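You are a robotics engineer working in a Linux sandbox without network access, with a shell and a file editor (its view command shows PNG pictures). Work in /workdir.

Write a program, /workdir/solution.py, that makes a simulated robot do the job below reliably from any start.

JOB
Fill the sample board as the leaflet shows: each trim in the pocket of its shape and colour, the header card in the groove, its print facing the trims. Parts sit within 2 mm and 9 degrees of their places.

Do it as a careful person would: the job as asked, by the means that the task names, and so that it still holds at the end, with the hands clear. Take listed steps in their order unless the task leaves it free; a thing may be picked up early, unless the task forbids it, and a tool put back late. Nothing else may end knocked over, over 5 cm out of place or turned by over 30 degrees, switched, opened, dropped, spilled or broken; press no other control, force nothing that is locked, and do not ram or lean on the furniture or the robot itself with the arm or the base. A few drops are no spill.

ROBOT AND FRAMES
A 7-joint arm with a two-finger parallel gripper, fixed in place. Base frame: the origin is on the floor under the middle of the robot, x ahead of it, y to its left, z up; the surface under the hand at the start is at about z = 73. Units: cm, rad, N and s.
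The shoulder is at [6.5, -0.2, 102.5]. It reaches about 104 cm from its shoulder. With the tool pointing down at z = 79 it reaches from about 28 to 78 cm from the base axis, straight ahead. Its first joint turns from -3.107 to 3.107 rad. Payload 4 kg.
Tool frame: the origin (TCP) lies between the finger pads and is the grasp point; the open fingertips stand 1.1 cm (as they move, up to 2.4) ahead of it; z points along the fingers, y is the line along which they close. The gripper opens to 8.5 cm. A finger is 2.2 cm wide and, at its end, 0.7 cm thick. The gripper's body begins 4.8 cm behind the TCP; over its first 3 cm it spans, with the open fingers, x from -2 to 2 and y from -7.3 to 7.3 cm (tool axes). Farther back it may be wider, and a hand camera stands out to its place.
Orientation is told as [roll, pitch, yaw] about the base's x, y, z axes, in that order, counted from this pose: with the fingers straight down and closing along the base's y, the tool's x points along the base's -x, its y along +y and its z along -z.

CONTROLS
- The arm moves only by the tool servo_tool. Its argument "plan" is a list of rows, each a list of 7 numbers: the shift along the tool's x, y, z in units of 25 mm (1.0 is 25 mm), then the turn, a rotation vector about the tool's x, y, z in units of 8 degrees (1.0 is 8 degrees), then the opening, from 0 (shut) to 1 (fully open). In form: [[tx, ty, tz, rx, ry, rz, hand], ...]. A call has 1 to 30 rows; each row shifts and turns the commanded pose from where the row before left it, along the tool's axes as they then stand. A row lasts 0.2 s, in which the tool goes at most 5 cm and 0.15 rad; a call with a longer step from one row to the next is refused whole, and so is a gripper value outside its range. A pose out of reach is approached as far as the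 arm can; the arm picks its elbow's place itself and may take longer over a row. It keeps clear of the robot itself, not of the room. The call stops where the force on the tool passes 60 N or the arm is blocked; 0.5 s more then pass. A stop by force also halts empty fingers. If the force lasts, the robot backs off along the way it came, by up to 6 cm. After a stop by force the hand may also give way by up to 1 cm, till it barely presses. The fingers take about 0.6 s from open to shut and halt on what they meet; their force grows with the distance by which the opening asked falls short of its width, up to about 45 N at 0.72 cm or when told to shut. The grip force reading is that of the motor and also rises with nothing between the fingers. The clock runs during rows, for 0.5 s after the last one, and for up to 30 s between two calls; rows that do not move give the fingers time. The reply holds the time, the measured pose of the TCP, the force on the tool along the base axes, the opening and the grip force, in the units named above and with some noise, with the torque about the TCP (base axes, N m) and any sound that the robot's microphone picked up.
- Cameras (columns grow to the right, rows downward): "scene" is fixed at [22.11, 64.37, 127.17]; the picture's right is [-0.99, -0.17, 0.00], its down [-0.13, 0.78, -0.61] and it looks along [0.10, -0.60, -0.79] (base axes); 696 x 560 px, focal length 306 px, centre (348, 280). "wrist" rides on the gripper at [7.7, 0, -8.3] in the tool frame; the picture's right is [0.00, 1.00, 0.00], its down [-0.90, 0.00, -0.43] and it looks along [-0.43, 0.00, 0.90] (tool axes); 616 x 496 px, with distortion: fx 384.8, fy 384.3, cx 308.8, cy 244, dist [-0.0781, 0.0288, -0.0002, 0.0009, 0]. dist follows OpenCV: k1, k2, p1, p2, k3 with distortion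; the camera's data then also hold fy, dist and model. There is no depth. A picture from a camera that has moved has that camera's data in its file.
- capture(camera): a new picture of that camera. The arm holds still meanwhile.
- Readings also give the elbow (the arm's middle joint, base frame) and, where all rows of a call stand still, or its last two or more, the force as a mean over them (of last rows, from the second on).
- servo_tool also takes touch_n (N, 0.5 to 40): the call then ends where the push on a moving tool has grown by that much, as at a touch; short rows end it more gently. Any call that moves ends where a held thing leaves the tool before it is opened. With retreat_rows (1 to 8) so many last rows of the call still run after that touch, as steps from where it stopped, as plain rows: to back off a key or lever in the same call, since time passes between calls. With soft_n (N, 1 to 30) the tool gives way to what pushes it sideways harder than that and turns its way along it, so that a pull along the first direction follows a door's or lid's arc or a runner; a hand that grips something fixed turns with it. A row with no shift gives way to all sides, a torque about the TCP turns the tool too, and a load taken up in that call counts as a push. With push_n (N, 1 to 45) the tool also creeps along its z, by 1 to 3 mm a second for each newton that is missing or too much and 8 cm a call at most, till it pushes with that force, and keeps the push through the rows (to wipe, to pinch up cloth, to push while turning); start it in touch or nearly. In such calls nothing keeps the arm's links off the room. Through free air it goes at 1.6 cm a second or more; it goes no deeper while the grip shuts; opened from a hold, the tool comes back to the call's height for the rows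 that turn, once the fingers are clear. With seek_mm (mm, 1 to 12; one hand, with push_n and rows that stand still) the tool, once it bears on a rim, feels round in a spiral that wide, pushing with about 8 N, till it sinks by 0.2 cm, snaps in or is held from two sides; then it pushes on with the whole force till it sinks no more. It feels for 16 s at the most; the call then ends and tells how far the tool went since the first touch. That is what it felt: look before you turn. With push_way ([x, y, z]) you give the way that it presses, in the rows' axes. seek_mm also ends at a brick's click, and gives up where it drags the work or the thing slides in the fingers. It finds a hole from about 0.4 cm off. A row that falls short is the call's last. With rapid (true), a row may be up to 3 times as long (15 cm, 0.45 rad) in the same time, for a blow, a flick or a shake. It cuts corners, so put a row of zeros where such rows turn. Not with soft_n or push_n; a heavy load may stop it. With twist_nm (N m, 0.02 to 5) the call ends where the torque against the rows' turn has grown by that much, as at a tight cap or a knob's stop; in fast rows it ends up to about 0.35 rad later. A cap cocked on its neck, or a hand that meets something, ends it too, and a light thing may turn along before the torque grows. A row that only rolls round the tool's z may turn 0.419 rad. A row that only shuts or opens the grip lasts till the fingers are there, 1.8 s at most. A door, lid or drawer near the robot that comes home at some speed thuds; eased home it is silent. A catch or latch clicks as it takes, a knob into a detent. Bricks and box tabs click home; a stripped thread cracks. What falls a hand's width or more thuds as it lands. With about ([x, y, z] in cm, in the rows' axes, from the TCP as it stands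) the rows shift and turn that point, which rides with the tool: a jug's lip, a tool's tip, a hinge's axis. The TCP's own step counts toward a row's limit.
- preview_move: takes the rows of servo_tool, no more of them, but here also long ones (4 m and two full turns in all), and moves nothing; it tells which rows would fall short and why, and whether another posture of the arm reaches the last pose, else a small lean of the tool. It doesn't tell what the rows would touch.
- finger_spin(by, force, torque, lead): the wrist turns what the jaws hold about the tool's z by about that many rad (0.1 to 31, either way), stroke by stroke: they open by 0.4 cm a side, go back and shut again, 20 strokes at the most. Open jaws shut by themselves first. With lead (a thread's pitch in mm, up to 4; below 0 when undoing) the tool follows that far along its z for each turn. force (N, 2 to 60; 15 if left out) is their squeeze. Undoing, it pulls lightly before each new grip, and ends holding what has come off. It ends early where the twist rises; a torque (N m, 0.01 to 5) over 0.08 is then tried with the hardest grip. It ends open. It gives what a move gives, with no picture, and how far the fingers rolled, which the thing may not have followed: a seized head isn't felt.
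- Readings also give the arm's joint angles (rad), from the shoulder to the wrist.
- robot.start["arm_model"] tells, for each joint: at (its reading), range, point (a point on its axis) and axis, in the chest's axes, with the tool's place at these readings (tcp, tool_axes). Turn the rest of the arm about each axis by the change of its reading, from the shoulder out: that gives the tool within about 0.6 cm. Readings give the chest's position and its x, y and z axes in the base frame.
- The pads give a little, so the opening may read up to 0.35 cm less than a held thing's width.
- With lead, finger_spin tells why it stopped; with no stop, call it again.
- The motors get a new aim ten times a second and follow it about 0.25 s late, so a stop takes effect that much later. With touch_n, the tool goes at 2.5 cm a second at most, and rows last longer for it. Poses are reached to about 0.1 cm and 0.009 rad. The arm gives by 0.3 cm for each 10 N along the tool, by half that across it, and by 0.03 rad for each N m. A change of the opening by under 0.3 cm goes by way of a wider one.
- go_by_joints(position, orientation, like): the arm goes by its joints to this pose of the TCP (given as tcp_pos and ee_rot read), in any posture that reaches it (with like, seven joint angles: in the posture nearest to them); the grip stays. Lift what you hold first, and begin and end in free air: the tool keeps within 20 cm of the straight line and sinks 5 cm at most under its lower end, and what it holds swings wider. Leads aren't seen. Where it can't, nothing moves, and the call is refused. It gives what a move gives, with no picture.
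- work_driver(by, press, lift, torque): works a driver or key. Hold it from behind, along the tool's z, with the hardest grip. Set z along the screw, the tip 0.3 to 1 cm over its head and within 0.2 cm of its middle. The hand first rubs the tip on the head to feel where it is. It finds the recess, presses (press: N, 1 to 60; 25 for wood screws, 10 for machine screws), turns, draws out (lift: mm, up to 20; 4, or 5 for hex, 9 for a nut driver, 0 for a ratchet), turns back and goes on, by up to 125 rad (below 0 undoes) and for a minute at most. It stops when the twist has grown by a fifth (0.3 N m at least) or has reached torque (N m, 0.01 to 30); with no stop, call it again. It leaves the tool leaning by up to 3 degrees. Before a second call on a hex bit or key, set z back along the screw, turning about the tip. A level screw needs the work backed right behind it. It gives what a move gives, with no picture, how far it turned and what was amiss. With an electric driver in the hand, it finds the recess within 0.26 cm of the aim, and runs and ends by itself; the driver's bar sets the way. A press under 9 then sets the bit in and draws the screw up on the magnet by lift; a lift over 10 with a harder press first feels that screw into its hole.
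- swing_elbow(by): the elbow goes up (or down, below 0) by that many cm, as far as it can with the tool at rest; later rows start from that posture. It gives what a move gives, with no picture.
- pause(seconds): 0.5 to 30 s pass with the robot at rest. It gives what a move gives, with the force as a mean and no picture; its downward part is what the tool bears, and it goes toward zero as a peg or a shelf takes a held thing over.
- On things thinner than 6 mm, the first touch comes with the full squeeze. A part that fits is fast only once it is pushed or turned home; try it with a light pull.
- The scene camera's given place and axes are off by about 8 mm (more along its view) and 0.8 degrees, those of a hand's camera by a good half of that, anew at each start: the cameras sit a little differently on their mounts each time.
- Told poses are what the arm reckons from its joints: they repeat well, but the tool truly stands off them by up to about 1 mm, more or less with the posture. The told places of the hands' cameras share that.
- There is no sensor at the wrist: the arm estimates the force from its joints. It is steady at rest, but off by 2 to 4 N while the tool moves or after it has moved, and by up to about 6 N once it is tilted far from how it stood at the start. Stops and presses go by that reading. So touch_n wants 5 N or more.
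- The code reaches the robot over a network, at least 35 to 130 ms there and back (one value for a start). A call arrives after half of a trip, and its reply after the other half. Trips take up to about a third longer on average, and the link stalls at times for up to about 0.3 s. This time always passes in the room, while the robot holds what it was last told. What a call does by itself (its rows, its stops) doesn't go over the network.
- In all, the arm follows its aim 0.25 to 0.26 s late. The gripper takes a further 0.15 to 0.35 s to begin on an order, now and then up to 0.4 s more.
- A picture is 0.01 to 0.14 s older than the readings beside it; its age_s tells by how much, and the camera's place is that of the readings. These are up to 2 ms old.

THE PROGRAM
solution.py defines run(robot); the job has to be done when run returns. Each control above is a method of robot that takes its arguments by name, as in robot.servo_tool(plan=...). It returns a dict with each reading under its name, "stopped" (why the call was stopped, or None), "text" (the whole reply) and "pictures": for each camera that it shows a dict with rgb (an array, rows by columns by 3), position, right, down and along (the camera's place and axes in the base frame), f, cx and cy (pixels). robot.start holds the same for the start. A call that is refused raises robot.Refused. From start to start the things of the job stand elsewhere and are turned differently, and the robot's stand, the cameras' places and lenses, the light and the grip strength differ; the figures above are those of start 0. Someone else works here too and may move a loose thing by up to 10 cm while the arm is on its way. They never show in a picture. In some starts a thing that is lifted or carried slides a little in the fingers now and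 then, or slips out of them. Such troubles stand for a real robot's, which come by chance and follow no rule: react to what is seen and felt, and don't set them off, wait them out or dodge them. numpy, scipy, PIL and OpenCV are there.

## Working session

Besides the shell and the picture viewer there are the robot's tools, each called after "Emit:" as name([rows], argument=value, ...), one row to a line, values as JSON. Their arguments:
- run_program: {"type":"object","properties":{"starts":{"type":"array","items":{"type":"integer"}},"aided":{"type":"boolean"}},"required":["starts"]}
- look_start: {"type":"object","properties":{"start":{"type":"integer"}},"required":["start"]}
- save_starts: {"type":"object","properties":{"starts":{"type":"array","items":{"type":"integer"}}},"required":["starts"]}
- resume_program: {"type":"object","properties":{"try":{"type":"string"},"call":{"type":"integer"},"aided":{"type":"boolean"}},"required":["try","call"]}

Start 0 reads:
time: 0.0
tcp_pos: [17.48, 42.52, 106.77]
ee_rot: [0.0, 0.0, 0.0]
contact_force: [0.0, 0.0, 0.0]
torque: [0.0, 0.0, 0.0]
opening: 8.53
finger_force: 0.0
joint angles: [1.225, 0.318, -0.112, 1.407, 0.035, 1.419, 1.806]
elbow: [10.89, 12.11, 142.48]
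chest position: [0.0, 0.02, 102.5]
chest axes: [[1.0, 0.0002, 0.0], [-0.0002, 1.0, 0.0], [0.0, 0.0, 1.0]]
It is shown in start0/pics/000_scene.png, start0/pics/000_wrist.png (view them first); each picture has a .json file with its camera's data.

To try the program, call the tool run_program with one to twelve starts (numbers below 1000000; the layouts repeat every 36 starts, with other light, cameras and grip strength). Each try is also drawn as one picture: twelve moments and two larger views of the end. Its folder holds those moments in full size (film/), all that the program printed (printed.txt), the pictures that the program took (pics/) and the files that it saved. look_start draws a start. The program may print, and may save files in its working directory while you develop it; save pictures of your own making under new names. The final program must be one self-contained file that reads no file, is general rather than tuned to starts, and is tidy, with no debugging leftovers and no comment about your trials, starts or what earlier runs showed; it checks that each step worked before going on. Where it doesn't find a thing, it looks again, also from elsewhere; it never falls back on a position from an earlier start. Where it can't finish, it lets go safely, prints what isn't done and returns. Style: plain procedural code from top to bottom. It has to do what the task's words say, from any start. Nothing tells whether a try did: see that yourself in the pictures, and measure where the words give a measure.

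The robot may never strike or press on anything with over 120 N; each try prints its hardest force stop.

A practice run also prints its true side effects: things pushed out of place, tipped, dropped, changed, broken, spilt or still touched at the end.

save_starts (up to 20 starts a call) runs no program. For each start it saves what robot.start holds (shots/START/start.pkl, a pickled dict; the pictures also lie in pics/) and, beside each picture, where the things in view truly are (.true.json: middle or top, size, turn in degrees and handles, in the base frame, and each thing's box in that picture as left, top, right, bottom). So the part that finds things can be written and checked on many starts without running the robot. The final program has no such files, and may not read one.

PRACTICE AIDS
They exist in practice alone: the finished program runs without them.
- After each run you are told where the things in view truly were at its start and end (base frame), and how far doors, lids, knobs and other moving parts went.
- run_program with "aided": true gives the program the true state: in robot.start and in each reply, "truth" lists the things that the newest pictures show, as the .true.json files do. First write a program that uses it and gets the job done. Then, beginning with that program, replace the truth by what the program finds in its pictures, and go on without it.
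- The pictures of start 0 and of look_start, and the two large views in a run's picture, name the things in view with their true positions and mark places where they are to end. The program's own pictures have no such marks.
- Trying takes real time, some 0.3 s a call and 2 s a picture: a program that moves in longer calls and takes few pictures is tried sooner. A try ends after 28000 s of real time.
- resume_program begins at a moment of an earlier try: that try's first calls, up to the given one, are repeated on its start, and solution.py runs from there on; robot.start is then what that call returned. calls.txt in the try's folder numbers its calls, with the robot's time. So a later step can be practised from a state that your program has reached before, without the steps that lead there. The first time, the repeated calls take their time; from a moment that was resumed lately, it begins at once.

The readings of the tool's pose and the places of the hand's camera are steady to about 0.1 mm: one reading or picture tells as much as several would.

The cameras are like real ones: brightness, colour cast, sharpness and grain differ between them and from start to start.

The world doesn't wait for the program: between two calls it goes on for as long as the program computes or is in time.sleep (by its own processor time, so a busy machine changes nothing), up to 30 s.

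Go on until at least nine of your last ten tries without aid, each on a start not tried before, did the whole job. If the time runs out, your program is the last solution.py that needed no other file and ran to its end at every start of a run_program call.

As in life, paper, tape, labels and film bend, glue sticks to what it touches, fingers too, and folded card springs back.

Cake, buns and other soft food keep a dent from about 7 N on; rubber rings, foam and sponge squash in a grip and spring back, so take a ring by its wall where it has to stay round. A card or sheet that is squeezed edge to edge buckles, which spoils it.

```bash
cd /workdir; ls -laR . | head -50; cat start0/pics/*.json; nproc; free -g
```

```text
.:
total 16
drwxr-xr-x  4 agent agent 4096 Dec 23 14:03 .
drwxr-xr-x 22 root  root  4096 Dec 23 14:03 ..
drwxr-xr-x  2 agent agent 4096 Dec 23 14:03 pics
drwxr-xr-x  3 agent agent 4096 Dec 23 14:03 start0

./pics:
total 8
drwxr-xr-x 2 agent agent 4096 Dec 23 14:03 .
drwxr-xr-x 4 agent agent 4096 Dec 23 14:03 ..

./start0:
total 12
drwxr-xr-x 3 agent agent 4096 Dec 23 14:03 .
drwxr-xr-x 4 agent agent 4096 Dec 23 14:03 ..
drwxr-xr-x 2 agent agent 4096 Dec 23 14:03 pics

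./start0/pics:
total 932
drwxr-xr-x 2 agent agent   4096 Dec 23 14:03 .
drwxr-xr-x 3 agent agent   4096 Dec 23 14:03 ..
-rw-r--r-- 1 agent agent    196 Jan  1  1970 000_scene.json
-rw-r--r-- 1 agent agent 537842 Jan  1  1970 000_scene.png
-rw-r--r-- 1 agent agent    271 Jan  1  1970 000_wrist.json
-rw-r--r-- 1 agent agent 397161 Jan  1  1970 000_wrist.png
{"position": [22.11, 64.37, 127.17], "right": [-0.9856, -0.1692, 0.0], "down": [-0.1337, 0.7788, -0.6128], "along": [0.1037, -0.604, -0.7902], "f": 306.1, "cx": 348.0, "cy": 280.0, "age_s": 0.051}{"position": [9.81, 42.61, 114.98], "right": [-0.0009, 1.0, -0.0001], "down": [0.9027, 0.0008, 0.4303], "along": [0.4303, 0.0004, -0.9027], "f": 384.8, "cx": 308.8, "cy": 244.0, "fy": 384.3, "dist": [-0.0781, 0.0288, -0.0002, 0.0009, 0], "model": "radial", "age_s": 0.03}2
               total        used        free      shared  buff/cache   available
Mem:               3           0           3           0           0           3
Swap:              0           0           0
```

View /workdir/start0/pics/000_scene.png

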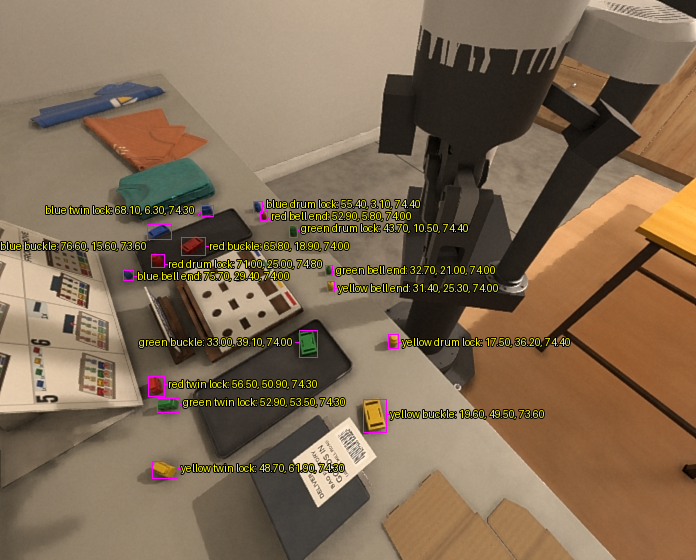

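View /workdir/start0/pics/000_wrist.png

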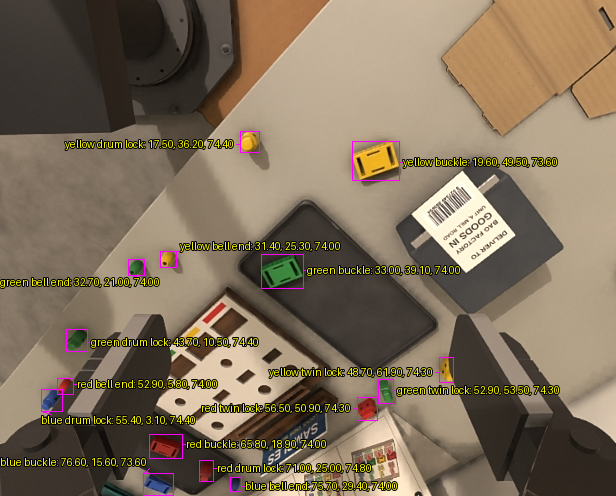

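Emit:
save_starts(starts=[0,1,2,3,4,5,6,7,8,9,10,11,12,13,14,15,16,17,18,19])

```text
shots/0: start.pkl, pics/000_scene.true.json, pics/000_wrist.true.json
shots/1: start.pkl, pics/000_scene.true.json, pics/000_wrist.true.json
shots/2: start.pkl, pics/000_scene.true.json, pics/000_wrist.true.json
shots/3: start.pkl, pics/000_scene.true.json, pics/000_wrist.true.json
shots/4: start.pkl, pics/000_scene.true.json, pics/000_wrist.true.json
shots/5: start.pkl, pics/000_scene.true.json, pics/000_wrist.true.json
shots/6: start.pkl, pics/000_scene.true.json, pics/000_wrist.true.json
shots/7: start.pkl, pics/000_scene.true.json, pics/000_wrist.true.json
shots/8: start.pkl, pics/000_scene.true.json, pics/000_wrist.true.json
shots/9: start.pkl, pics/000_scene.true.json, pics/000_wrist.true.json
shots/10: start.pkl, pics/000_scene.true.json, pics/000_wrist.true.json
shots/11: start.pkl, pics/000_scene.true.json, pics/000_wrist.true.json
shots/12: start.pkl, pics/000_scene.true.json, pics/000_wrist.true.json
shots/13: start.pkl, pics/000_scene.true.json, pics/000_wrist.true.json
shots/14: start.pkl, pics/000_scene.true.json, pics/000_wrist.true.json
shots/15: start.pkl, pics/000_scene.true.json, pics/000_wrist.true.json
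shots/16: start.pkl, pics/000_scene.true.json, pics/000_wrist.true.json
shots/17: start.pkl, pics/000_scene.true.json, pics/000_wrist.true.json
shots/18: start.pkl, pics/000_scene.true.json, pics/000_wrist.true.json
shots/19: start.pkl, pics/000_scene.true.json, pics/000_wrist.true.json
```

Emit:
save_starts(starts=[20,21,22,23])

```text
shots/20: start.pkl, pics/000_scene.true.json, pics/000_wrist.true.json
shots/21: start.pkl, pics/000_scene.true.json, pics/000_wrist.true.json
shots/22: start.pkl, pics/000_scene.true.json, pics/000_wrist.true.json
shots/23: start.pkl, pics/000_scene.true.json, pics/000_wrist.true.json
```

```bash
cd /workdir; ls shots/0 shots/0/pics; cat shots/0/pics/000_scene.true.json; echo; python3 -c "
import pickle
d=pickle.load(open('shots/0/start.pkl','rb'))
for k,v in d.items():
    if k!='pictures': print(k,repr(v))
for k,v in d['pictures'].items():
    print(k,{a:(b if a!='rgb' else b.shape) for a,b in v.items()})
import cv2,scipy,numpy,sys;print(cv2.__version__,scipy.__version__,numpy.__version__,sys.version)
"; pip list 2>/dev/null
```

```text
shots/0:
pics
start.pkl

shots/0/pics:
000_scene.json
000_scene.png
000_scene.true.json
000_wrist.json
000_wrist.png
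000_wrist.true.json
{"time_s": 0.0, "things": [{"name": "red buckle", "centre": [65.8, 18.9, 74.0], "size": [4.4, 2.7, 1.2], "yaw": -118.0, "tilt": 0, "foot_top_z": [73.4, 74.6], "box": [181, 237, 205, 255]}, {"name": "yellow buckle", "centre": [19.6, 49.5, 73.6], "size": [4.4, 2.7, 1.2], "yaw": -70.0, "tilt": 0, "foot_top_z": [73.0, 74.2], "box": [363, 399, 386, 432]}, {"name": "green buckle", "centre": [33.0, 39.1, 74.0], "size": [4.4, 2.7, 1.2], "yaw": 113.0, "tilt": 0, "foot_top_z": [73.4, 74.6], "box": [299, 330, 317, 357]}, {"name": "blue buckle", "centre": [76.6, 15.6, 73.6], "size": [4.4, 2.7, 1.2], "yaw": -123.0, "tilt": 0, "foot_top_z": [73.0, 74.2], "box": [147, 224, 171, 239]}, {"name": "red bell end", "centre": [52.9, 5.8, 74.0], "size": [1.5, 1.5, 2.0], "yaw": 34.0, "tilt": 0, "foot_top_z": [73.0, 75.0], "box": [260, 211, 267, 220]}, {"name": "yellow bell end", "centre": [31.4, 25.3, 74.0], "size": [1.5, 1.5, 2.0], "yaw": 74.0, "tilt": 0, "foot_top_z": [73.0, 75.0], "box": [327, 281, 334, 291]}, {"name": "green bell end", "centre": [32.7, 21.0, 74.0], "size": [1.5, 1.5, 2.0], "yaw": -78.0, "tilt": 0, "foot_top_z": [73.0, 75.0], "box": [325, 265, 332, 275]}, {"name": "blue bell end", "centre": [75.7, 29.4, 74.0], "size": [1.5, 1.5, 2.0], "yaw": 139.0, "tilt": 0, "foot_top_z": [73.0, 75.0], "box": [123, 270, 133, 280]}, {"name": "red twin lock", "centre": [56.5, 50.9, 74.3], "size": [2.6, 1.3, 2.6], "yaw": -49.0, "tilt": 0, "foot_top_z": [73.0, 75.6], "box": [148, 376, 164, 396]}, {"name": "yellow twin lock", "centre": [48.7, 61.9, 74.3], "size": [2.6, 1.3, 2.6], "yaw": 170.0, "tilt": 0, "foot_top_z": [73.0, 75.6], "box": [152, 461, 177, 478]}, {"name": "green twin lock", "centre": [52.9, 53.5, 74.3], "size": [2.6, 1.3, 2.6], "yaw": -161.0, "tilt": 0, "foot_top_z":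 [73.0, 75.6], "box": [157, 398, 179, 412]}, {"name": "blue twin lock", "centre": [68.1, 6.3, 74.3], "size": [2.6, 1.3, 2.6], "yaw": -157.0, "tilt": 0, "foot_top_z": [73.0, 75.6], "box": [201, 205, 213, 216]}, {"name": "red drum lock", "centre": [71.0, 25.0, 74.8], "size": [1.8, 1.8, 2.8], "yaw": 157.0, "tilt": 0, "foot_top_z": [73.4, 76.2], "box": [151, 254, 164, 267]}, {"name": "yellow drum lock", "centre": [17.5, 36.2, 74.4], "size": [1.8, 1.8, 2.8], "yaw": 51.0, "tilt": 0, "foot_top_z": [73.0, 75.8], "box": [388, 334, 398, 348]}, {"name": "green drum lock", "centre": [43.7, 10.5, 74.4], "size": [1.8, 1.8, 2.8], "yaw": -3.0, "tilt": 0, "foot_top_z": [73.0, 75.8], "box": [289, 225, 297, 237]}, {"name": "blue drum lock", "centre": [55.4, 3.1, 74.4], "size": [1.8, 1.8, 2.8], "yaw": 18.0, "tilt": 0, "foot_top_z": [73.0, 75.8], "box": [253, 201, 262, 213]}]}
stopped None
text 'time: 0.0\ntcp_pos: [17.48, 42.52, 106.77]\nee_rot: [0.0, 0.0, 0.0]\ncontact_force: [0.0, 0.0, 0.0]\ntorque: [0.0, 0.0, 0.0]\nopening: 8.53\nfinger_force: 0.0\njoint angles: [1.225, 0.318, -0.112, 1.407, 0.035, 1.419, 1.806]\nelbow: [10.89, 12.11, 142.48]\nchest position: [0.0, 0.02, 102.5]\nchest axes: [[1.0, 0.0002, 0.0], [-0.0002, 1.0, 0.0], [0.0, 0.0, 1.0]]'
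time 0.0
tcp_pos [17.48, 42.52, 106.77]
ee_rot [0.0, 0.0, 0.0]
contact_force [0.0, 0.0, 0.0]
torque [0.0, 0.0, 0.0]
opening 8.53
finger_force 0.0
joint angles [1.225, 0.318, -0.112, 1.407, 0.035, 1.419, 1.806]
elbow [10.89, 12.11, 142.48]
chest position [0.0, 0.02, 102.5]
chest axes [[1.0, 0.0002, 0.0], [-0.0002, 1.0, 0.0], [0.0, 0.0, 1.0]]
arm_model {'at': [1.22522, 0.318, -0.11153, 1.40726, 0.03491, 1.41825, 1.80572], 'range': [[-3.05433, 3.05433], [-2.19911, 2.19911], [-3.05433, 3.05433], [0.03491, 2.53073], [-3.05433, 3.05433], [-2.04204, 2.04204], [-3.05433, 3.05433]], 'point': [[6.0, 0.0, -12.84], [6.51, -0.18, 0.0], [9.33, 5.79, 19.98], [10.94, 12.13, 39.99], [15.11, 32.32, 36.85], [17.52, 42.51, 35.24], [17.5, 42.51, 18.49]], 'axis': [[0.0, 0.0, 1.0], [-0.9409, 0.3388, 0.0], [-0.1059, -0.2942, -0.9499], [-0.9708, 0.2372, 0.0348], [-0.2295, -0.9614, 0.1519], [-0.9727, 0.2322, 0.0002], [0.0002, -0.0001, 1.0]], 'slides': [False, False, False, False, False, False, False], 'tcp': [17.5, 42.51, 4.29], 'tool_axes': [[-1.0, -0.0006, 0.0002], [-0.0006, 1.0, 0.0001], [-0.0002, 0.0001, -1.0]]}
scene {'position': array([ 22.11,  64.37, 127.17]), 'right': array([-0.9856, -0.1692,  0.    ]), 'down': array([-0.1337,  0.7788, -0.6128]), 'along': array([ 0.1037, -0.604 , -0.7902]), 'f': 306.1, 'cx': 348.0, 'cy': 280.0, 'age_s': 0.051, 'rgb': (560, 696, 3)}
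wrist {'position': array([  9.81,  42.61, 114.98]), 'right': array([-9.e-04,  1.e+00, -1.e-04]), 'down': array([9.027e-01, 8.000e-04, 4.303e-01]), 'along': array([ 4.303e-01,  4.000e-04, -9.027e-01]), 'f': 384.8, 'cx': 308.8, 'cy': 244.0, 'fy': 384.3, 'dist': array([-0.0781,  0.0288, -0.0002,  0.0009,  0.    ]), 'model': 'radial', 'age_s': 0.03, 'rgb': (496, 616, 3)}
4.12.0 1.16.1 2.3.5 3.13.15 (main, Aug  5 2026, 12:25:43) [GCC 15.3.0]
```

```bash
cd /workdir; mkdir -p v; python3 -c "
import pickle,cv2,numpy as np,json
for g in range(4):
  ims=[]
  for s in range(g*6,g*6+6):
    d=pickle.load(open(f'shots/{s}/start.pkl','rb'))
    a=d['pictures']['scene']['rgb'][:,:,::-1].copy()
    cv2.putText(a,str(s),(10,30),0,1,(0,0,255),2)
    ims.append(a)
    print(s,d['tcp_pos'],d['ee_rot'],d['chest position'],d['pictures']['scene']['position'],d['pictures']['scene']['along'],d['pictures']['scene']['f'],a.shape,d['pictures']['wrist']['rgb'].shape,d['pictures']['wrist']['f'],d['joint angles'])
  ims=[cv2.resize(i,(696,560)) for i in ims]
  cv2.imwrite(f'v/sc{g}.png',np.vstack([np.hstack(ims[:3]),np.hstack(ims[3:])]))
names=set()
for s in range(24):
  for c in ['scene','wrist']:
    t=json.load(open(f'shots/{s}/pics/000_{c}.true.json'))
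    for x in t['things']: names.add((x['name'],tuple(x['size'])))
for n in sorted(names):print(n)
"
```

```text
0 [17.48, 42.52, 106.77] [0.0, 0.0, 0.0] [0.0, 0.02, 102.5] [ 22.11  64.37 127.17] [ 0.1037 -0.604  -0.7902] 306.1 (560, 696, 3) (496, 616, 3) 384.8 [1.225, 0.318, -0.112, 1.407, 0.035, 1.419, 1.806]
1 [42.92, 14.19, 103.7] [0.002, -0.002, 0.0] [0.0, -0.01, 102.48] [ 21.88 -49.03 143.63] [-0.1106  0.9276 -0.3567] 233.2 (560, 696, 3) (496, 616, 3) 384.8 [-0.314, 0.354, -0.932, 1.611, 0.291, 1.323, 2.482]
2 [17.83, 42.39, 99.42] [0.0, -0.003, 0.0] [0.01, 0.0, 102.49] [ 39.84  49.79 142.99] [-0.1543 -0.2016 -0.9672] 280.4 (560, 696, 3) (496, 616, 3) 384.8 [1.274, 0.358, -0.031, 1.588, 0.014, 1.196, 1.831]
3 [44.98, 9.82, 104.07] [0.0, 0.0, 0.002] [0.01, -0.0, 102.46] [  5.46 -49.32 143.35] [ 0.4396  0.6469 -0.6231] 332.8 (560, 696, 3) (496, 616, 3) 384.8 [-0.513, 0.438, -1.119, 1.578, 0.4, 1.377, 2.498]
4 [43.83, 13.9, 102.42] [0.003, 0.0, 0.002] [0.01, 0.0, 102.49] [ 22.46 -64.18 143.53] [ 0.4363  0.778  -0.452 ] 331.9 (560, 696, 3) (496, 616, 3) 384.8 [-0.283, 0.372, -0.878, 1.62, 0.291, 1.288, 2.499]
5 [45.22, 8.19, 105.42] [-0.002, -0.003, 0.003] [-0.01, 0.01, 102.49] [  5.69  64.58 143.34] [ 0.6625 -0.4018 -0.6322] 279.5 (560, 696, 3) (496, 616, 3) 384.8 [-0.564, 0.428, -1.134, 1.55, 0.393, 1.414, 2.546]
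6 [32.98, 33.89, 107.56] [0.0, 0.0, 0.0] [-0.0, -0.01, 102.48] [  5.66  64.69 127.25] [ 0.635  -0.2921 -0.7152] 296.5 (560, 696, 3) (496, 616, 3) 384.8 [0.88, 0.295, -0.021, 1.412, 0.005, 1.435, 2.241]
7 [14.84, 43.56, 100.13] [0.002, -0.002, 0.0] [-0.0, -0.02, 102.48] [ 22.43 -49.17 127.53] [ 0.4055  0.7951 -0.4509] 310.3 (560, 696, 3) (496, 616, 3) 384.8 [1.374, 0.361, 0.009, 1.56, -0.002, 1.22, 1.777]
8 [47.53, 26.38, 98.27] [0.0, 0.0, 0.0] [-0.0, -0.0, 102.49] [ 39.65 -64.21 127.41] [-0.3378  0.7565 -0.5599] 331.6 (560, 696, 3) (496, 616, 3) 384.8 [0.312, 0.52, -0.405, 1.417, 0.208, 1.244, 2.405]
9 [50.85, -17.38, 99.78] [0.0, 0.0, 0.0] [0.01, 0.01, 102.48] [ 22.21  64.41 143.15] [ 0.2059 -0.5554 -0.8057] 300.0 (560, 696, 3) (496, 616, 3) 384.8 [0.08, 0.504, 0.724, 1.457, -0.339, 1.307, -2.471]
10 [48.14, 25.29, 98.24] [0.0, 0.0, 0.002] [-0.01, -0.0, 102.47] [  5.65  49.96 127.18] [ 0.6224 -0.0423 -0.7816] 288.8 (560, 696, 3) (496, 616, 3) 384.8 [0.23, 0.536, -0.504, 1.419, 0.264, 1.253, 2.386]
11 [46.9, 11.5, 103.73] [0.0, 0.0, -0.002] [-0.02, -0.01, 102.46] [ 39.76 -49.54 143.09] [-0.2336  0.4374 -0.8684] 282.0 (560, 696, 3) (496, 616, 3) 384.8 [-0.429, 0.501, -1.107, 1.517, 0.452, 1.403, 2.436]
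12 [24.45, 34.5, 97.99] [0.0, 0.0, -0.002] [0.0, 0.02, 102.48] [ 40.35  64.48 127.16] [ 0.3399 -0.493  -0.8009] 254.7 (560, 696, 3) (496, 616, 3) 384.8 [1.072, 0.265, -0.005, 1.772, 0.0, 1.103, 2.063]
13 [45.94, 2.31, 106.58] [0.002, -0.002, 0.0] [0.01, 0.0, 102.48] [  5.61  49.87 143.16] [ 0.5822 -0.1223 -0.8038] 303.3 (560, 696, 3) (496, 616, 3) 384.8 [-0.792, 0.731, -1.648, 1.518, 0.731, 1.66, 2.342]
14 [48.63, -4.99, 99.58] [0.002, -0.002, -0.002] [-0.0, -0.01, 102.49] [ 22.19 -64.31 143.24] [ 0.1824  0.6547 -0.7335] 281.9 (560, 696, 3) (496, 616, 3) 384.8 [0.731, 0.67, 1.459, 1.651, -0.674, 1.436, -2.34]
15 [45.43, 19.38, 98.86] [0.0, -0.003, 0.002] [-0.0, 0.01, 102.47] [ 39.76 -49.5  143.12] [-0.2238  0.4786 -0.849 ] 265.2 (560, 696, 3) (496, 616, 3) 384.8 [0.017, 0.436, -0.642, 1.587, 0.278, 1.208, 2.431]
16 [53.57, -9.08, 100.49] [0.0, 0.0, 0.002] [0.0, 0.0, 102.49] [ 22.63  49.81 143.19] [ 0.6003 -0.1818 -0.7789] 233.2 (560, 696, 3) (496, 616, 3) 384.8 [0.253, 0.506, 0.719, 1.428, -0.335, 1.333, -2.658]
17 [45.47, 6.51, 106.63] [0.002, 0.0, -0.003] [-0.0, 0.0, 102.49] [  5.71  64.66 127.3 ] [ 0.6757 -0.3207 -0.6637] 278.3 (560, 696, 3) (496, 616, 3) 384.8 [-0.602, 0.414, -1.124, 1.517, 0.372, 1.445, 2.604]
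18 [42.44, 10.11, 108.0] [0.0, 0.002, -0.004] [0.01, 0.01, 102.47] [ 39.77 -64.37 143.19] [-0.2134  0.6001 -0.771 ] 310.6 (560, 696, 3) (496, 616, 3) 384.8 [-0.562, 0.34, -1.143, 1.545, 0.311, 1.457, 2.543]
19 [51.36, 15.43, 100.7] [0.0, 0.002, 0.002] [0.0, -0.0, 102.47] [  5.59  64.58 127.24] [ 0.5627 -0.3996 -0.7237] 290.0 (560, 696, 3) (496, 616, 3) 384.8 [-0.169, 0.572, -0.843, 1.401, 0.426, 1.356, 2.459]
20 [44.92, 9.92, 106.79] [0.0, 0.0, 0.0] [0.0, 0.0, 102.48] [  5.61  49.41 127.4 ] [ 0.5862 -0.5665 -0.5792] 350.0 (560, 696, 3) (496, 616, 3) 384.8 [-0.522, 0.428, -1.154, 1.51, 0.391, 1.457, 2.501]
21 [53.82, -8.09, 102.27] [0.0, -0.002, -0.002] [0.02, 0.01, 102.47] [ 40.2  -64.08 127.54] [ 0.1891  0.8776 -0.4405] 322.1 (560, 696, 3) (496, 616, 3) 384.8 [0.297, 0.501, 0.766, 1.389, -0.346, 1.386, -2.674]
22 [54.3, -0.27, 101.03] [0.0, 0.0, 0.0] [-0.0, -0.0, 102.5] [ 22.17  64.29 127.25] [ 0.1628 -0.6785 -0.7164] 251.1 (560, 696, 3) (496, 616, 3) 384.8 [-0.532, 0.607, -0.929, 1.377, 0.483, 1.393, 2.751]
23 [44.45, 11.65, 101.88] [-0.002, 0.0, 0.002] [-0.03, 0.02, 102.49] [ 22.1   49.67 143.01] [ 0.0948 -0.3122 -0.9453] 273.5 (560, 696, 3) (496, 616, 3) 384.8 [-0.269, 0.344, -0.764, 1.637, 0.25, 1.262, 2.601]
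('black trim tray', (12.6, 25.0, 1.1))
('blue bell end', (1.5, 1.5, 2.0))
('blue buckle', (4.4, 2.7, 1.2))
('blue drum lock', (1.8, 1.8, 2.8))
('blue twin lock', (2.6, 1.3, 2.6))
('folded teal t-shirt', (18.9, 22.9, 2.1))
('green bell end', (1.5, 1.5, 2.0))
('green buckle', (4.4, 2.7, 1.2))
('green drum lock', (1.8, 1.8, 2.8))
('green twin lock', (2.6, 1.3, 2.6))
('header card', (14.0, 0.3, 5.5))
('red bell end', (1.5, 1.5, 2.0))
('red buckle', (4.4, 2.7, 1.2))
('red drum lock', (1.8, 1.8, 2.8))
('red twin lock', (2.6, 1.3, 2.6))
('sample board', (23.0, 19.0, 2.4))
('yellow bell end', (1.5, 1.5, 2.0))
('yellow buckle', (4.4, 2.7, 1.2))
('yellow drum lock', (1.8, 1.8, 2.8))
('yellow twin lock', (2.6, 1.3, 2.6))
```

View /workdir/v/sc0.png

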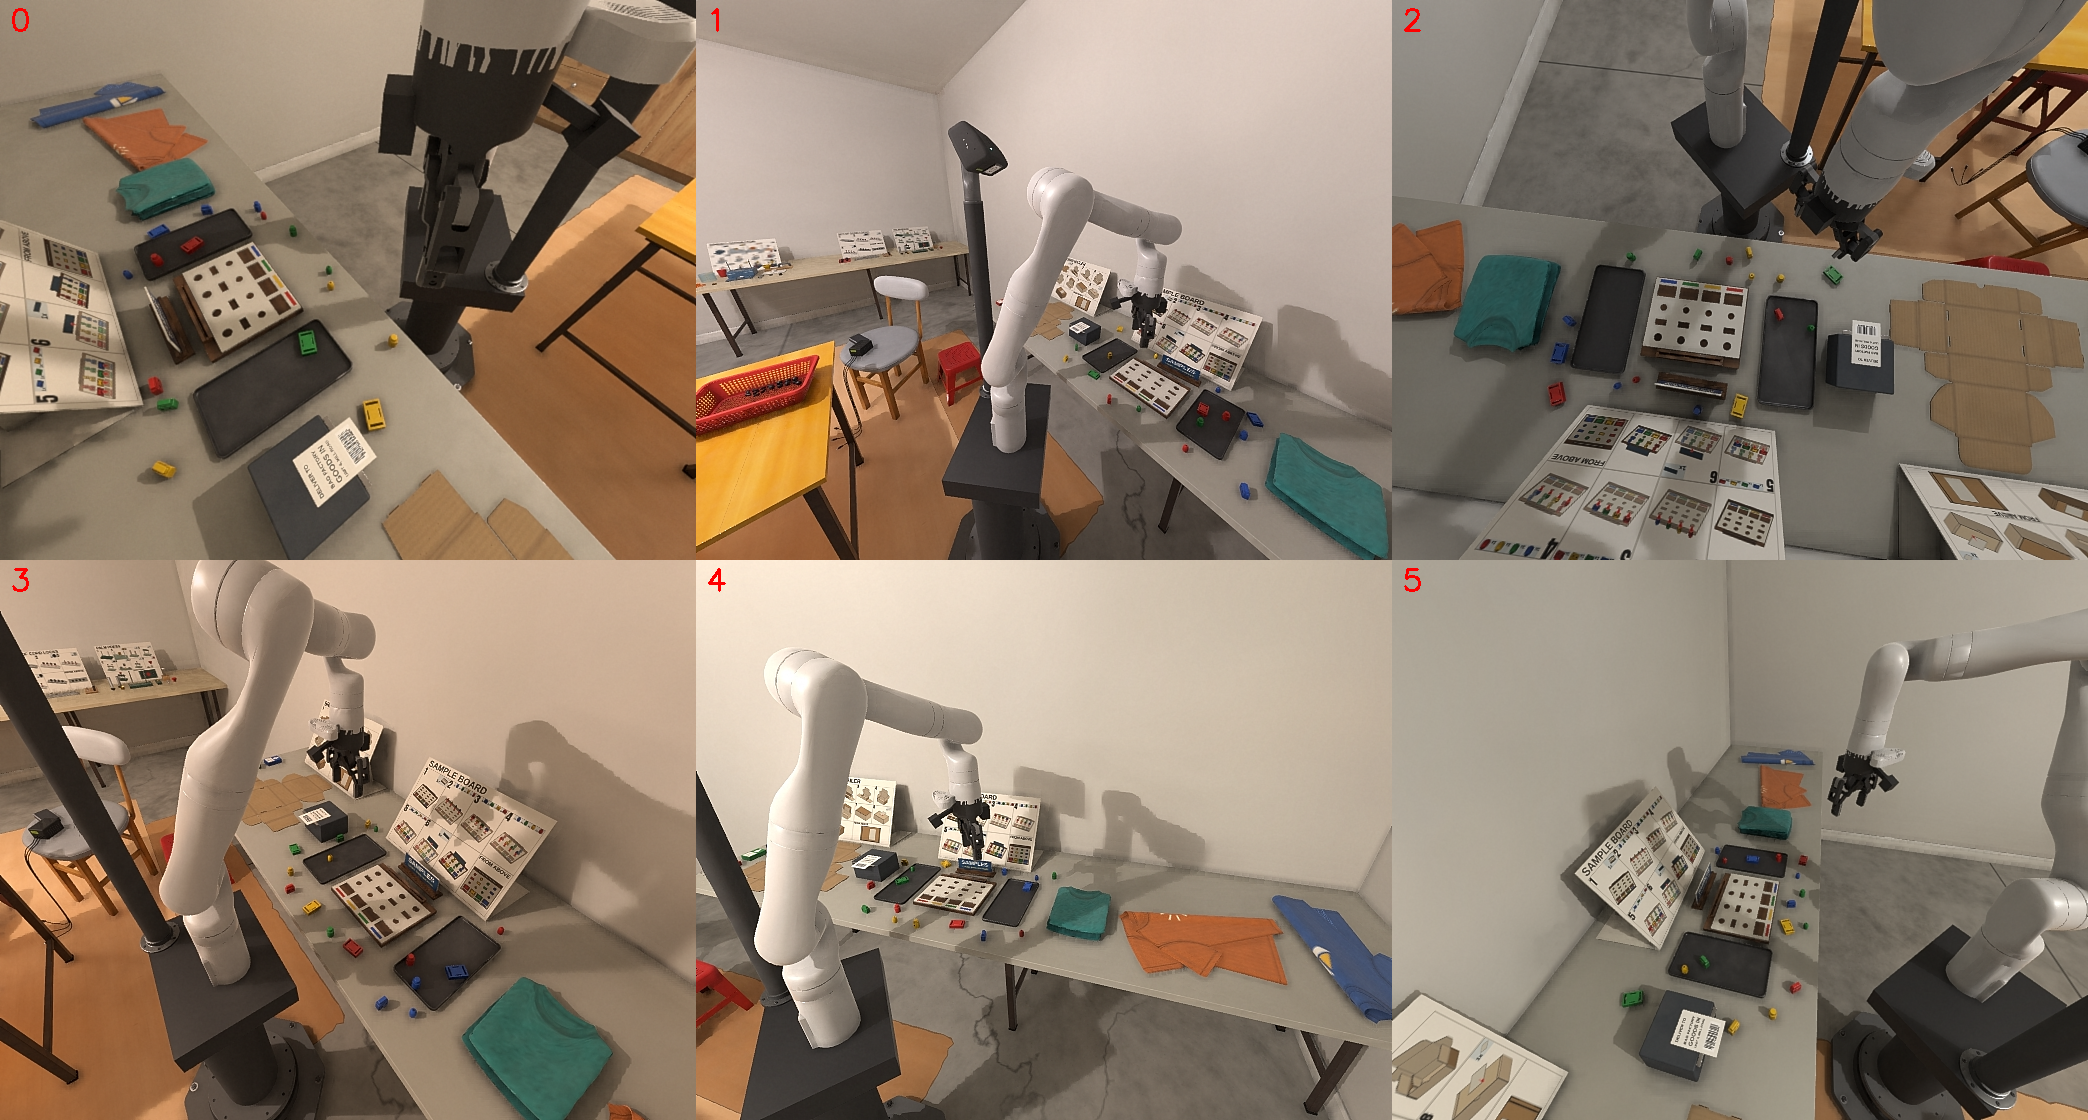

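```bash
cd /workdir; python3 -c "
import pickle,cv2,numpy as np,json
for g in range(4):
  ims=[]
  for s in range(g*6,g*6+6):
    d=pickle.load(open(f'shots/{s}/start.pkl','rb'))
    a=d['pictures']['wrist']['rgb'][:,:,::-1].copy()
    cv2.putText(a,str(s),(10,30),0,1,(0,0,255),2)
    ims.append(a)
  cv2.imwrite(f'v/wr{g}.png',np.vstack([np.hstack(ims[:3]),np.hstack(ims[3:])]))
for s in range(24):
  T={}
  for c in ['scene','wrist']:
    t=json.load(open(f'shots/{s}/pics/000_{c}.true.json'))
    for x in t['things']: T[x['name']]=x
  tr=[v for k,v in T.items() if k.split()[0] in('red','green','blue','yellow')]
  r=[np.hypot(*v['centre'][:2]) for v in tr]
  print(s,len(tr),round(min(r),1),round(max(r),1),set(v['tilt'] for v in tr),set(v['foot_top_z'][0] for v in tr),[ {a:b for a,b in v.items() if a!='box'} for k,v in T.items() if v not in tr])
"
```

```text
0 16 38.9 81.2 {0} {73.0, 73.4} []
1 15 41.5 85.4 {0} {73.0, 73.4} [{'name': 'header card', 'centre': [67.9, 34.4, 76.5], 'size': [14.0, 0.3, 5.5], 'yaw': -41.0, 'tilt': 0, 'foot_top_z': [73.8, 79.3]}]
2 16 39.2 83.9 {0} {73.4, 73.0} []
3 16 30.3 71.7 {0} {73.4, 73.0} []
4 14 38.5 85.1 {0} {73.4, 73.0} [{'name': 'header card', 'centre': [54.1, 48.5, 76.5], 'size': [14.0, 0.3, 5.5], 'yaw': -41.0, 'tilt': 0, 'foot_top_z': [73.8, 79.3]}, {'name': 'black trim tray', 'centre': [59.3, 24.2, 73.5], 'size': [12.6, 25.0, 1.1], 'yaw': -45.0, 'tilt': 0, 'foot_top_z': [73.0, 74.1]}]
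5 15 44.6 86.0 {0} {73.4, 73.0} [{'name': 'header card', 'centre': [66.3, 41.9, 76.5], 'size': [14.0, 0.3, 5.5], 'yaw': -44.0, 'tilt': 0, 'foot_top_z': [73.8, 79.3]}]
6 16 39.8 78.0 {0} {73.4, 73.0} []
7 15 37.5 85.3 {0} {73.0, 73.4} [{'name': 'header card', 'centre': [58.9, 38.7, 76.5], 'size': [14.0, 0.3, 5.5], 'yaw': -56.0, 'tilt': 0, 'foot_top_z': [73.8, 79.3]}]
8 14 37.5 75.2 {0} {73.0, 73.4} [{'name': 'header card', 'centre': [49.1, 50.0, 76.5], 'size': [14.0, 0.3, 5.5], 'yaw': -46.0, 'tilt': 0, 'foot_top_z': [73.8, 79.3]}, {'name': 'sample board', 'centre': [39.8, 34.2, 74.2], 'size': [23.0, 19.0, 2.4], 'yaw': -45.0, 'tilt': 0, 'foot_top_z': [73.0, 75.4]}]
9 16 35.2 83.1 {0, 90} {73.4, 73.0, 72.7} []
10 16 33.6 85.7 {0, 90} {73.4, 73.0, 72.7} []
11 16 33.8 77.7 {0} {73.4, 73.0} []
12 16 36.2 89.2 {0} {73.4, 73.0} []
13 16 44.1 88.4 {0} {73.4, 73.0} []
14 15 31.6 85.7 {0, 90} {73.4, 73.0} [{'name': 'header card', 'centre': [61.6, -19.8, 76.5], 'size': [14.0, 0.3, 5.5], 'yaw': -99.0, 'tilt': 0, 'foot_top_z': [73.8, 79.3]}]
15 13 38.2 89.6 {0} {73.4, 73.0} [{'name': 'header card', 'centre': [58.0, 38.6, 76.5], 'size': [14.0, 0.3, 5.5], 'yaw': -105.0, 'tilt': 0, 'foot_top_z': [73.8, 79.3]}, {'name': 'black trim tray', 'centre': [44.0, 15.2, 73.5], 'size': [12.6, 25.0, 1.1], 'yaw': -90.0, 'tilt': 0, 'foot_top_z': [73.0, 74.1]}, {'name': 'sample board', 'centre': [42.3, 36.0, 74.2], 'size': [23.0, 19.0, 2.4], 'yaw': -90.0, 'tilt': 0, 'foot_top_z': [73.0, 75.4]}]
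16 16 34.6 74.0 {0} {73.4, 73.0} []
17 16 35.1 85.8 {0} {73.4, 73.0} []
18 16 29.7 77.9 {0} {73.0, 73.4} []
19 16 33.7 84.5 {0} {73.0, 73.4} []
20 16 30.3 80.6 {0} {73.4, 73.0} []
21 13 41.6 90.7 {0} {73.4, 73.0} [{'name': 'header card', 'centre': [59.0, 41.8, 76.5], 'size': [14.0, 0.3, 5.5], 'yaw': -42.0, 'tilt': 0, 'foot_top_z': [73.8, 79.3]}, {'name': 'black trim tray', 'centre': [65.3, 16.8, 73.5], 'size': [12.6, 25.0, 1.1], 'yaw': -44.0, 'tilt': 0, 'foot_top_z': [73.0, 74.1]}, {'name': 'folded teal t-shirt', 'centre': [83.1, 0.0, 76.1], 'size': [18.9, 22.9, 2.1], 'yaw': -44.0, 'tilt': 0, 'foot_top_z': [75.1, 77.2]}]
22 16 41.7 86.1 {0, 95} {73.0, 73.4, 72.6} []
23 16 36.5 78.9 {0} {73.0, 73.4} []
```

View /workdir/v/wr0.png

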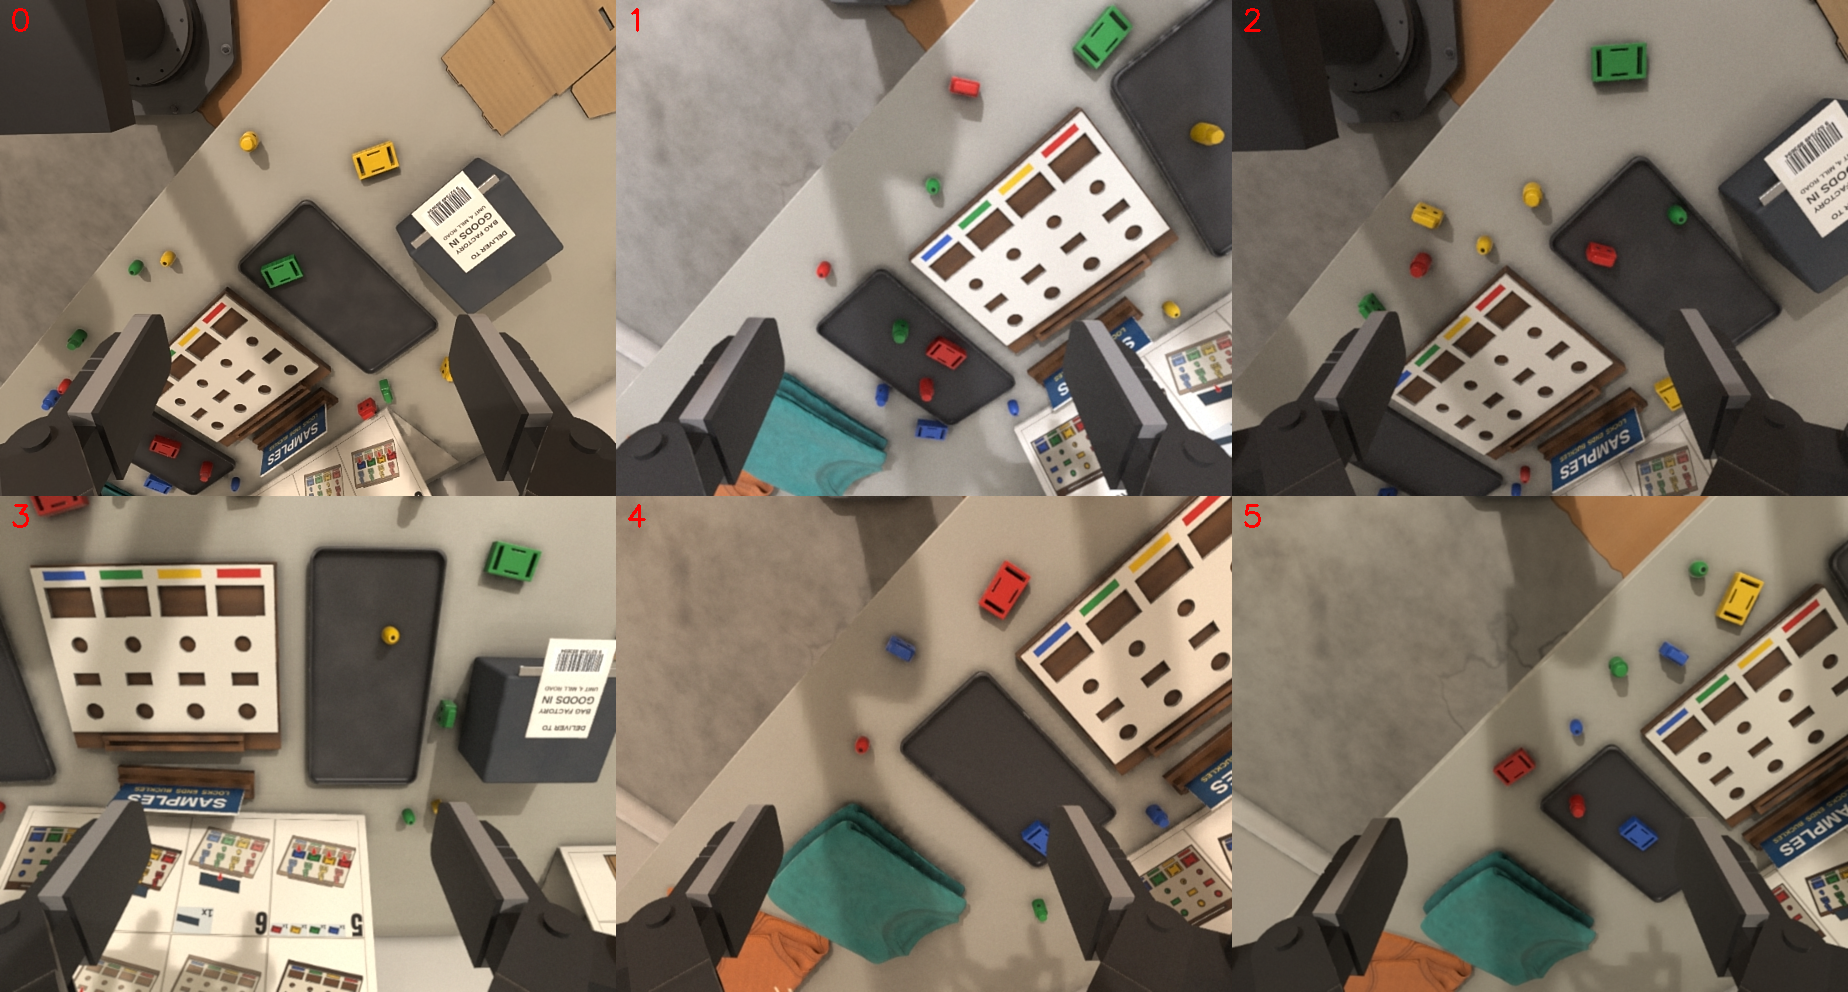

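```bash
cd /workdir; python3 -c "
import pickle,cv2,numpy as np,json
for s in range(24):
  T={}
  for c in ['scene','wrist']:
    t=json.load(open(f'shots/{s}/pics/000_{c}.true.json'))
    for x in t['things']: 
      if x['tilt']!=0 or x['foot_top_z'][0]<73: print(s,c,x)
  print([k for k in t.keys()]) if s==0 else None
"
```

```text
['time_s', 'things']
9 scene {'name': 'green drum lock', 'centre': [54.4, -0.9, 73.9], 'size': [1.8, 1.8, 2.8], 'yaw': -45.0, 'tilt': 90, 'foot_top_z': [72.7, 75.1], 'box': [322, 223, 332, 230]}
9 wrist {'name': 'green drum lock', 'centre': [54.4, -0.9, 73.9], 'size': [1.8, 1.8, 2.8], 'yaw': -45.0, 'tilt': 90, 'foot_top_z': [72.7, 75.1], 'box': [469, 181, 499, 212]}
10 scene {'name': 'green drum lock', 'centre': [64.7, 9.8, 73.9], 'size': [1.8, 1.8, 2.8], 'yaw': 41.0, 'tilt': 90, 'foot_top_z': [72.7, 75.1], 'box': [469, 218, 479, 227]}
10 wrist {'name': 'green drum lock', 'centre': [64.7, 9.8, 73.9], 'size': [1.8, 1.8, 2.8], 'yaw': 41.0, 'tilt': 90, 'foot_top_z': [72.7, 75.1], 'box': [155, 302, 174, 324]}
14 scene {'name': 'yellow twin lock', 'centre': [64.0, 4.9, 73.6], 'size': [2.6, 1.3, 2.6], 'yaw': -84.0, 'tilt': 90, 'foot_top_z': [73.0, 74.3], 'box': [409, 248, 418, 256]}
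14 wrist {'name': 'yellow twin lock', 'centre': [64.0, 4.9, 73.6], 'size': [2.6, 1.3, 2.6], 'yaw': -84.0, 'tilt': 90, 'foot_top_z': [73.0, 74.3], 'box': [383, 285, 411, 312]}
22 scene {'name': 'blue bell end', 'centre': [63.5, 8.9, 73.7], 'size': [1.5, 1.5, 2.0], 'yaw': -148.0, 'tilt': 95, 'foot_top_z': [72.6, 74.8]}
22 wrist {'name': 'blue bell end', 'centre': [63.5, 8.9, 73.7], 'size': [1.5, 1.5, 2.0], 'yaw': -148.0, 'tilt': 95, 'foot_top_z': [72.6, 74.8], 'box': [390, 234, 413, 253]}
```

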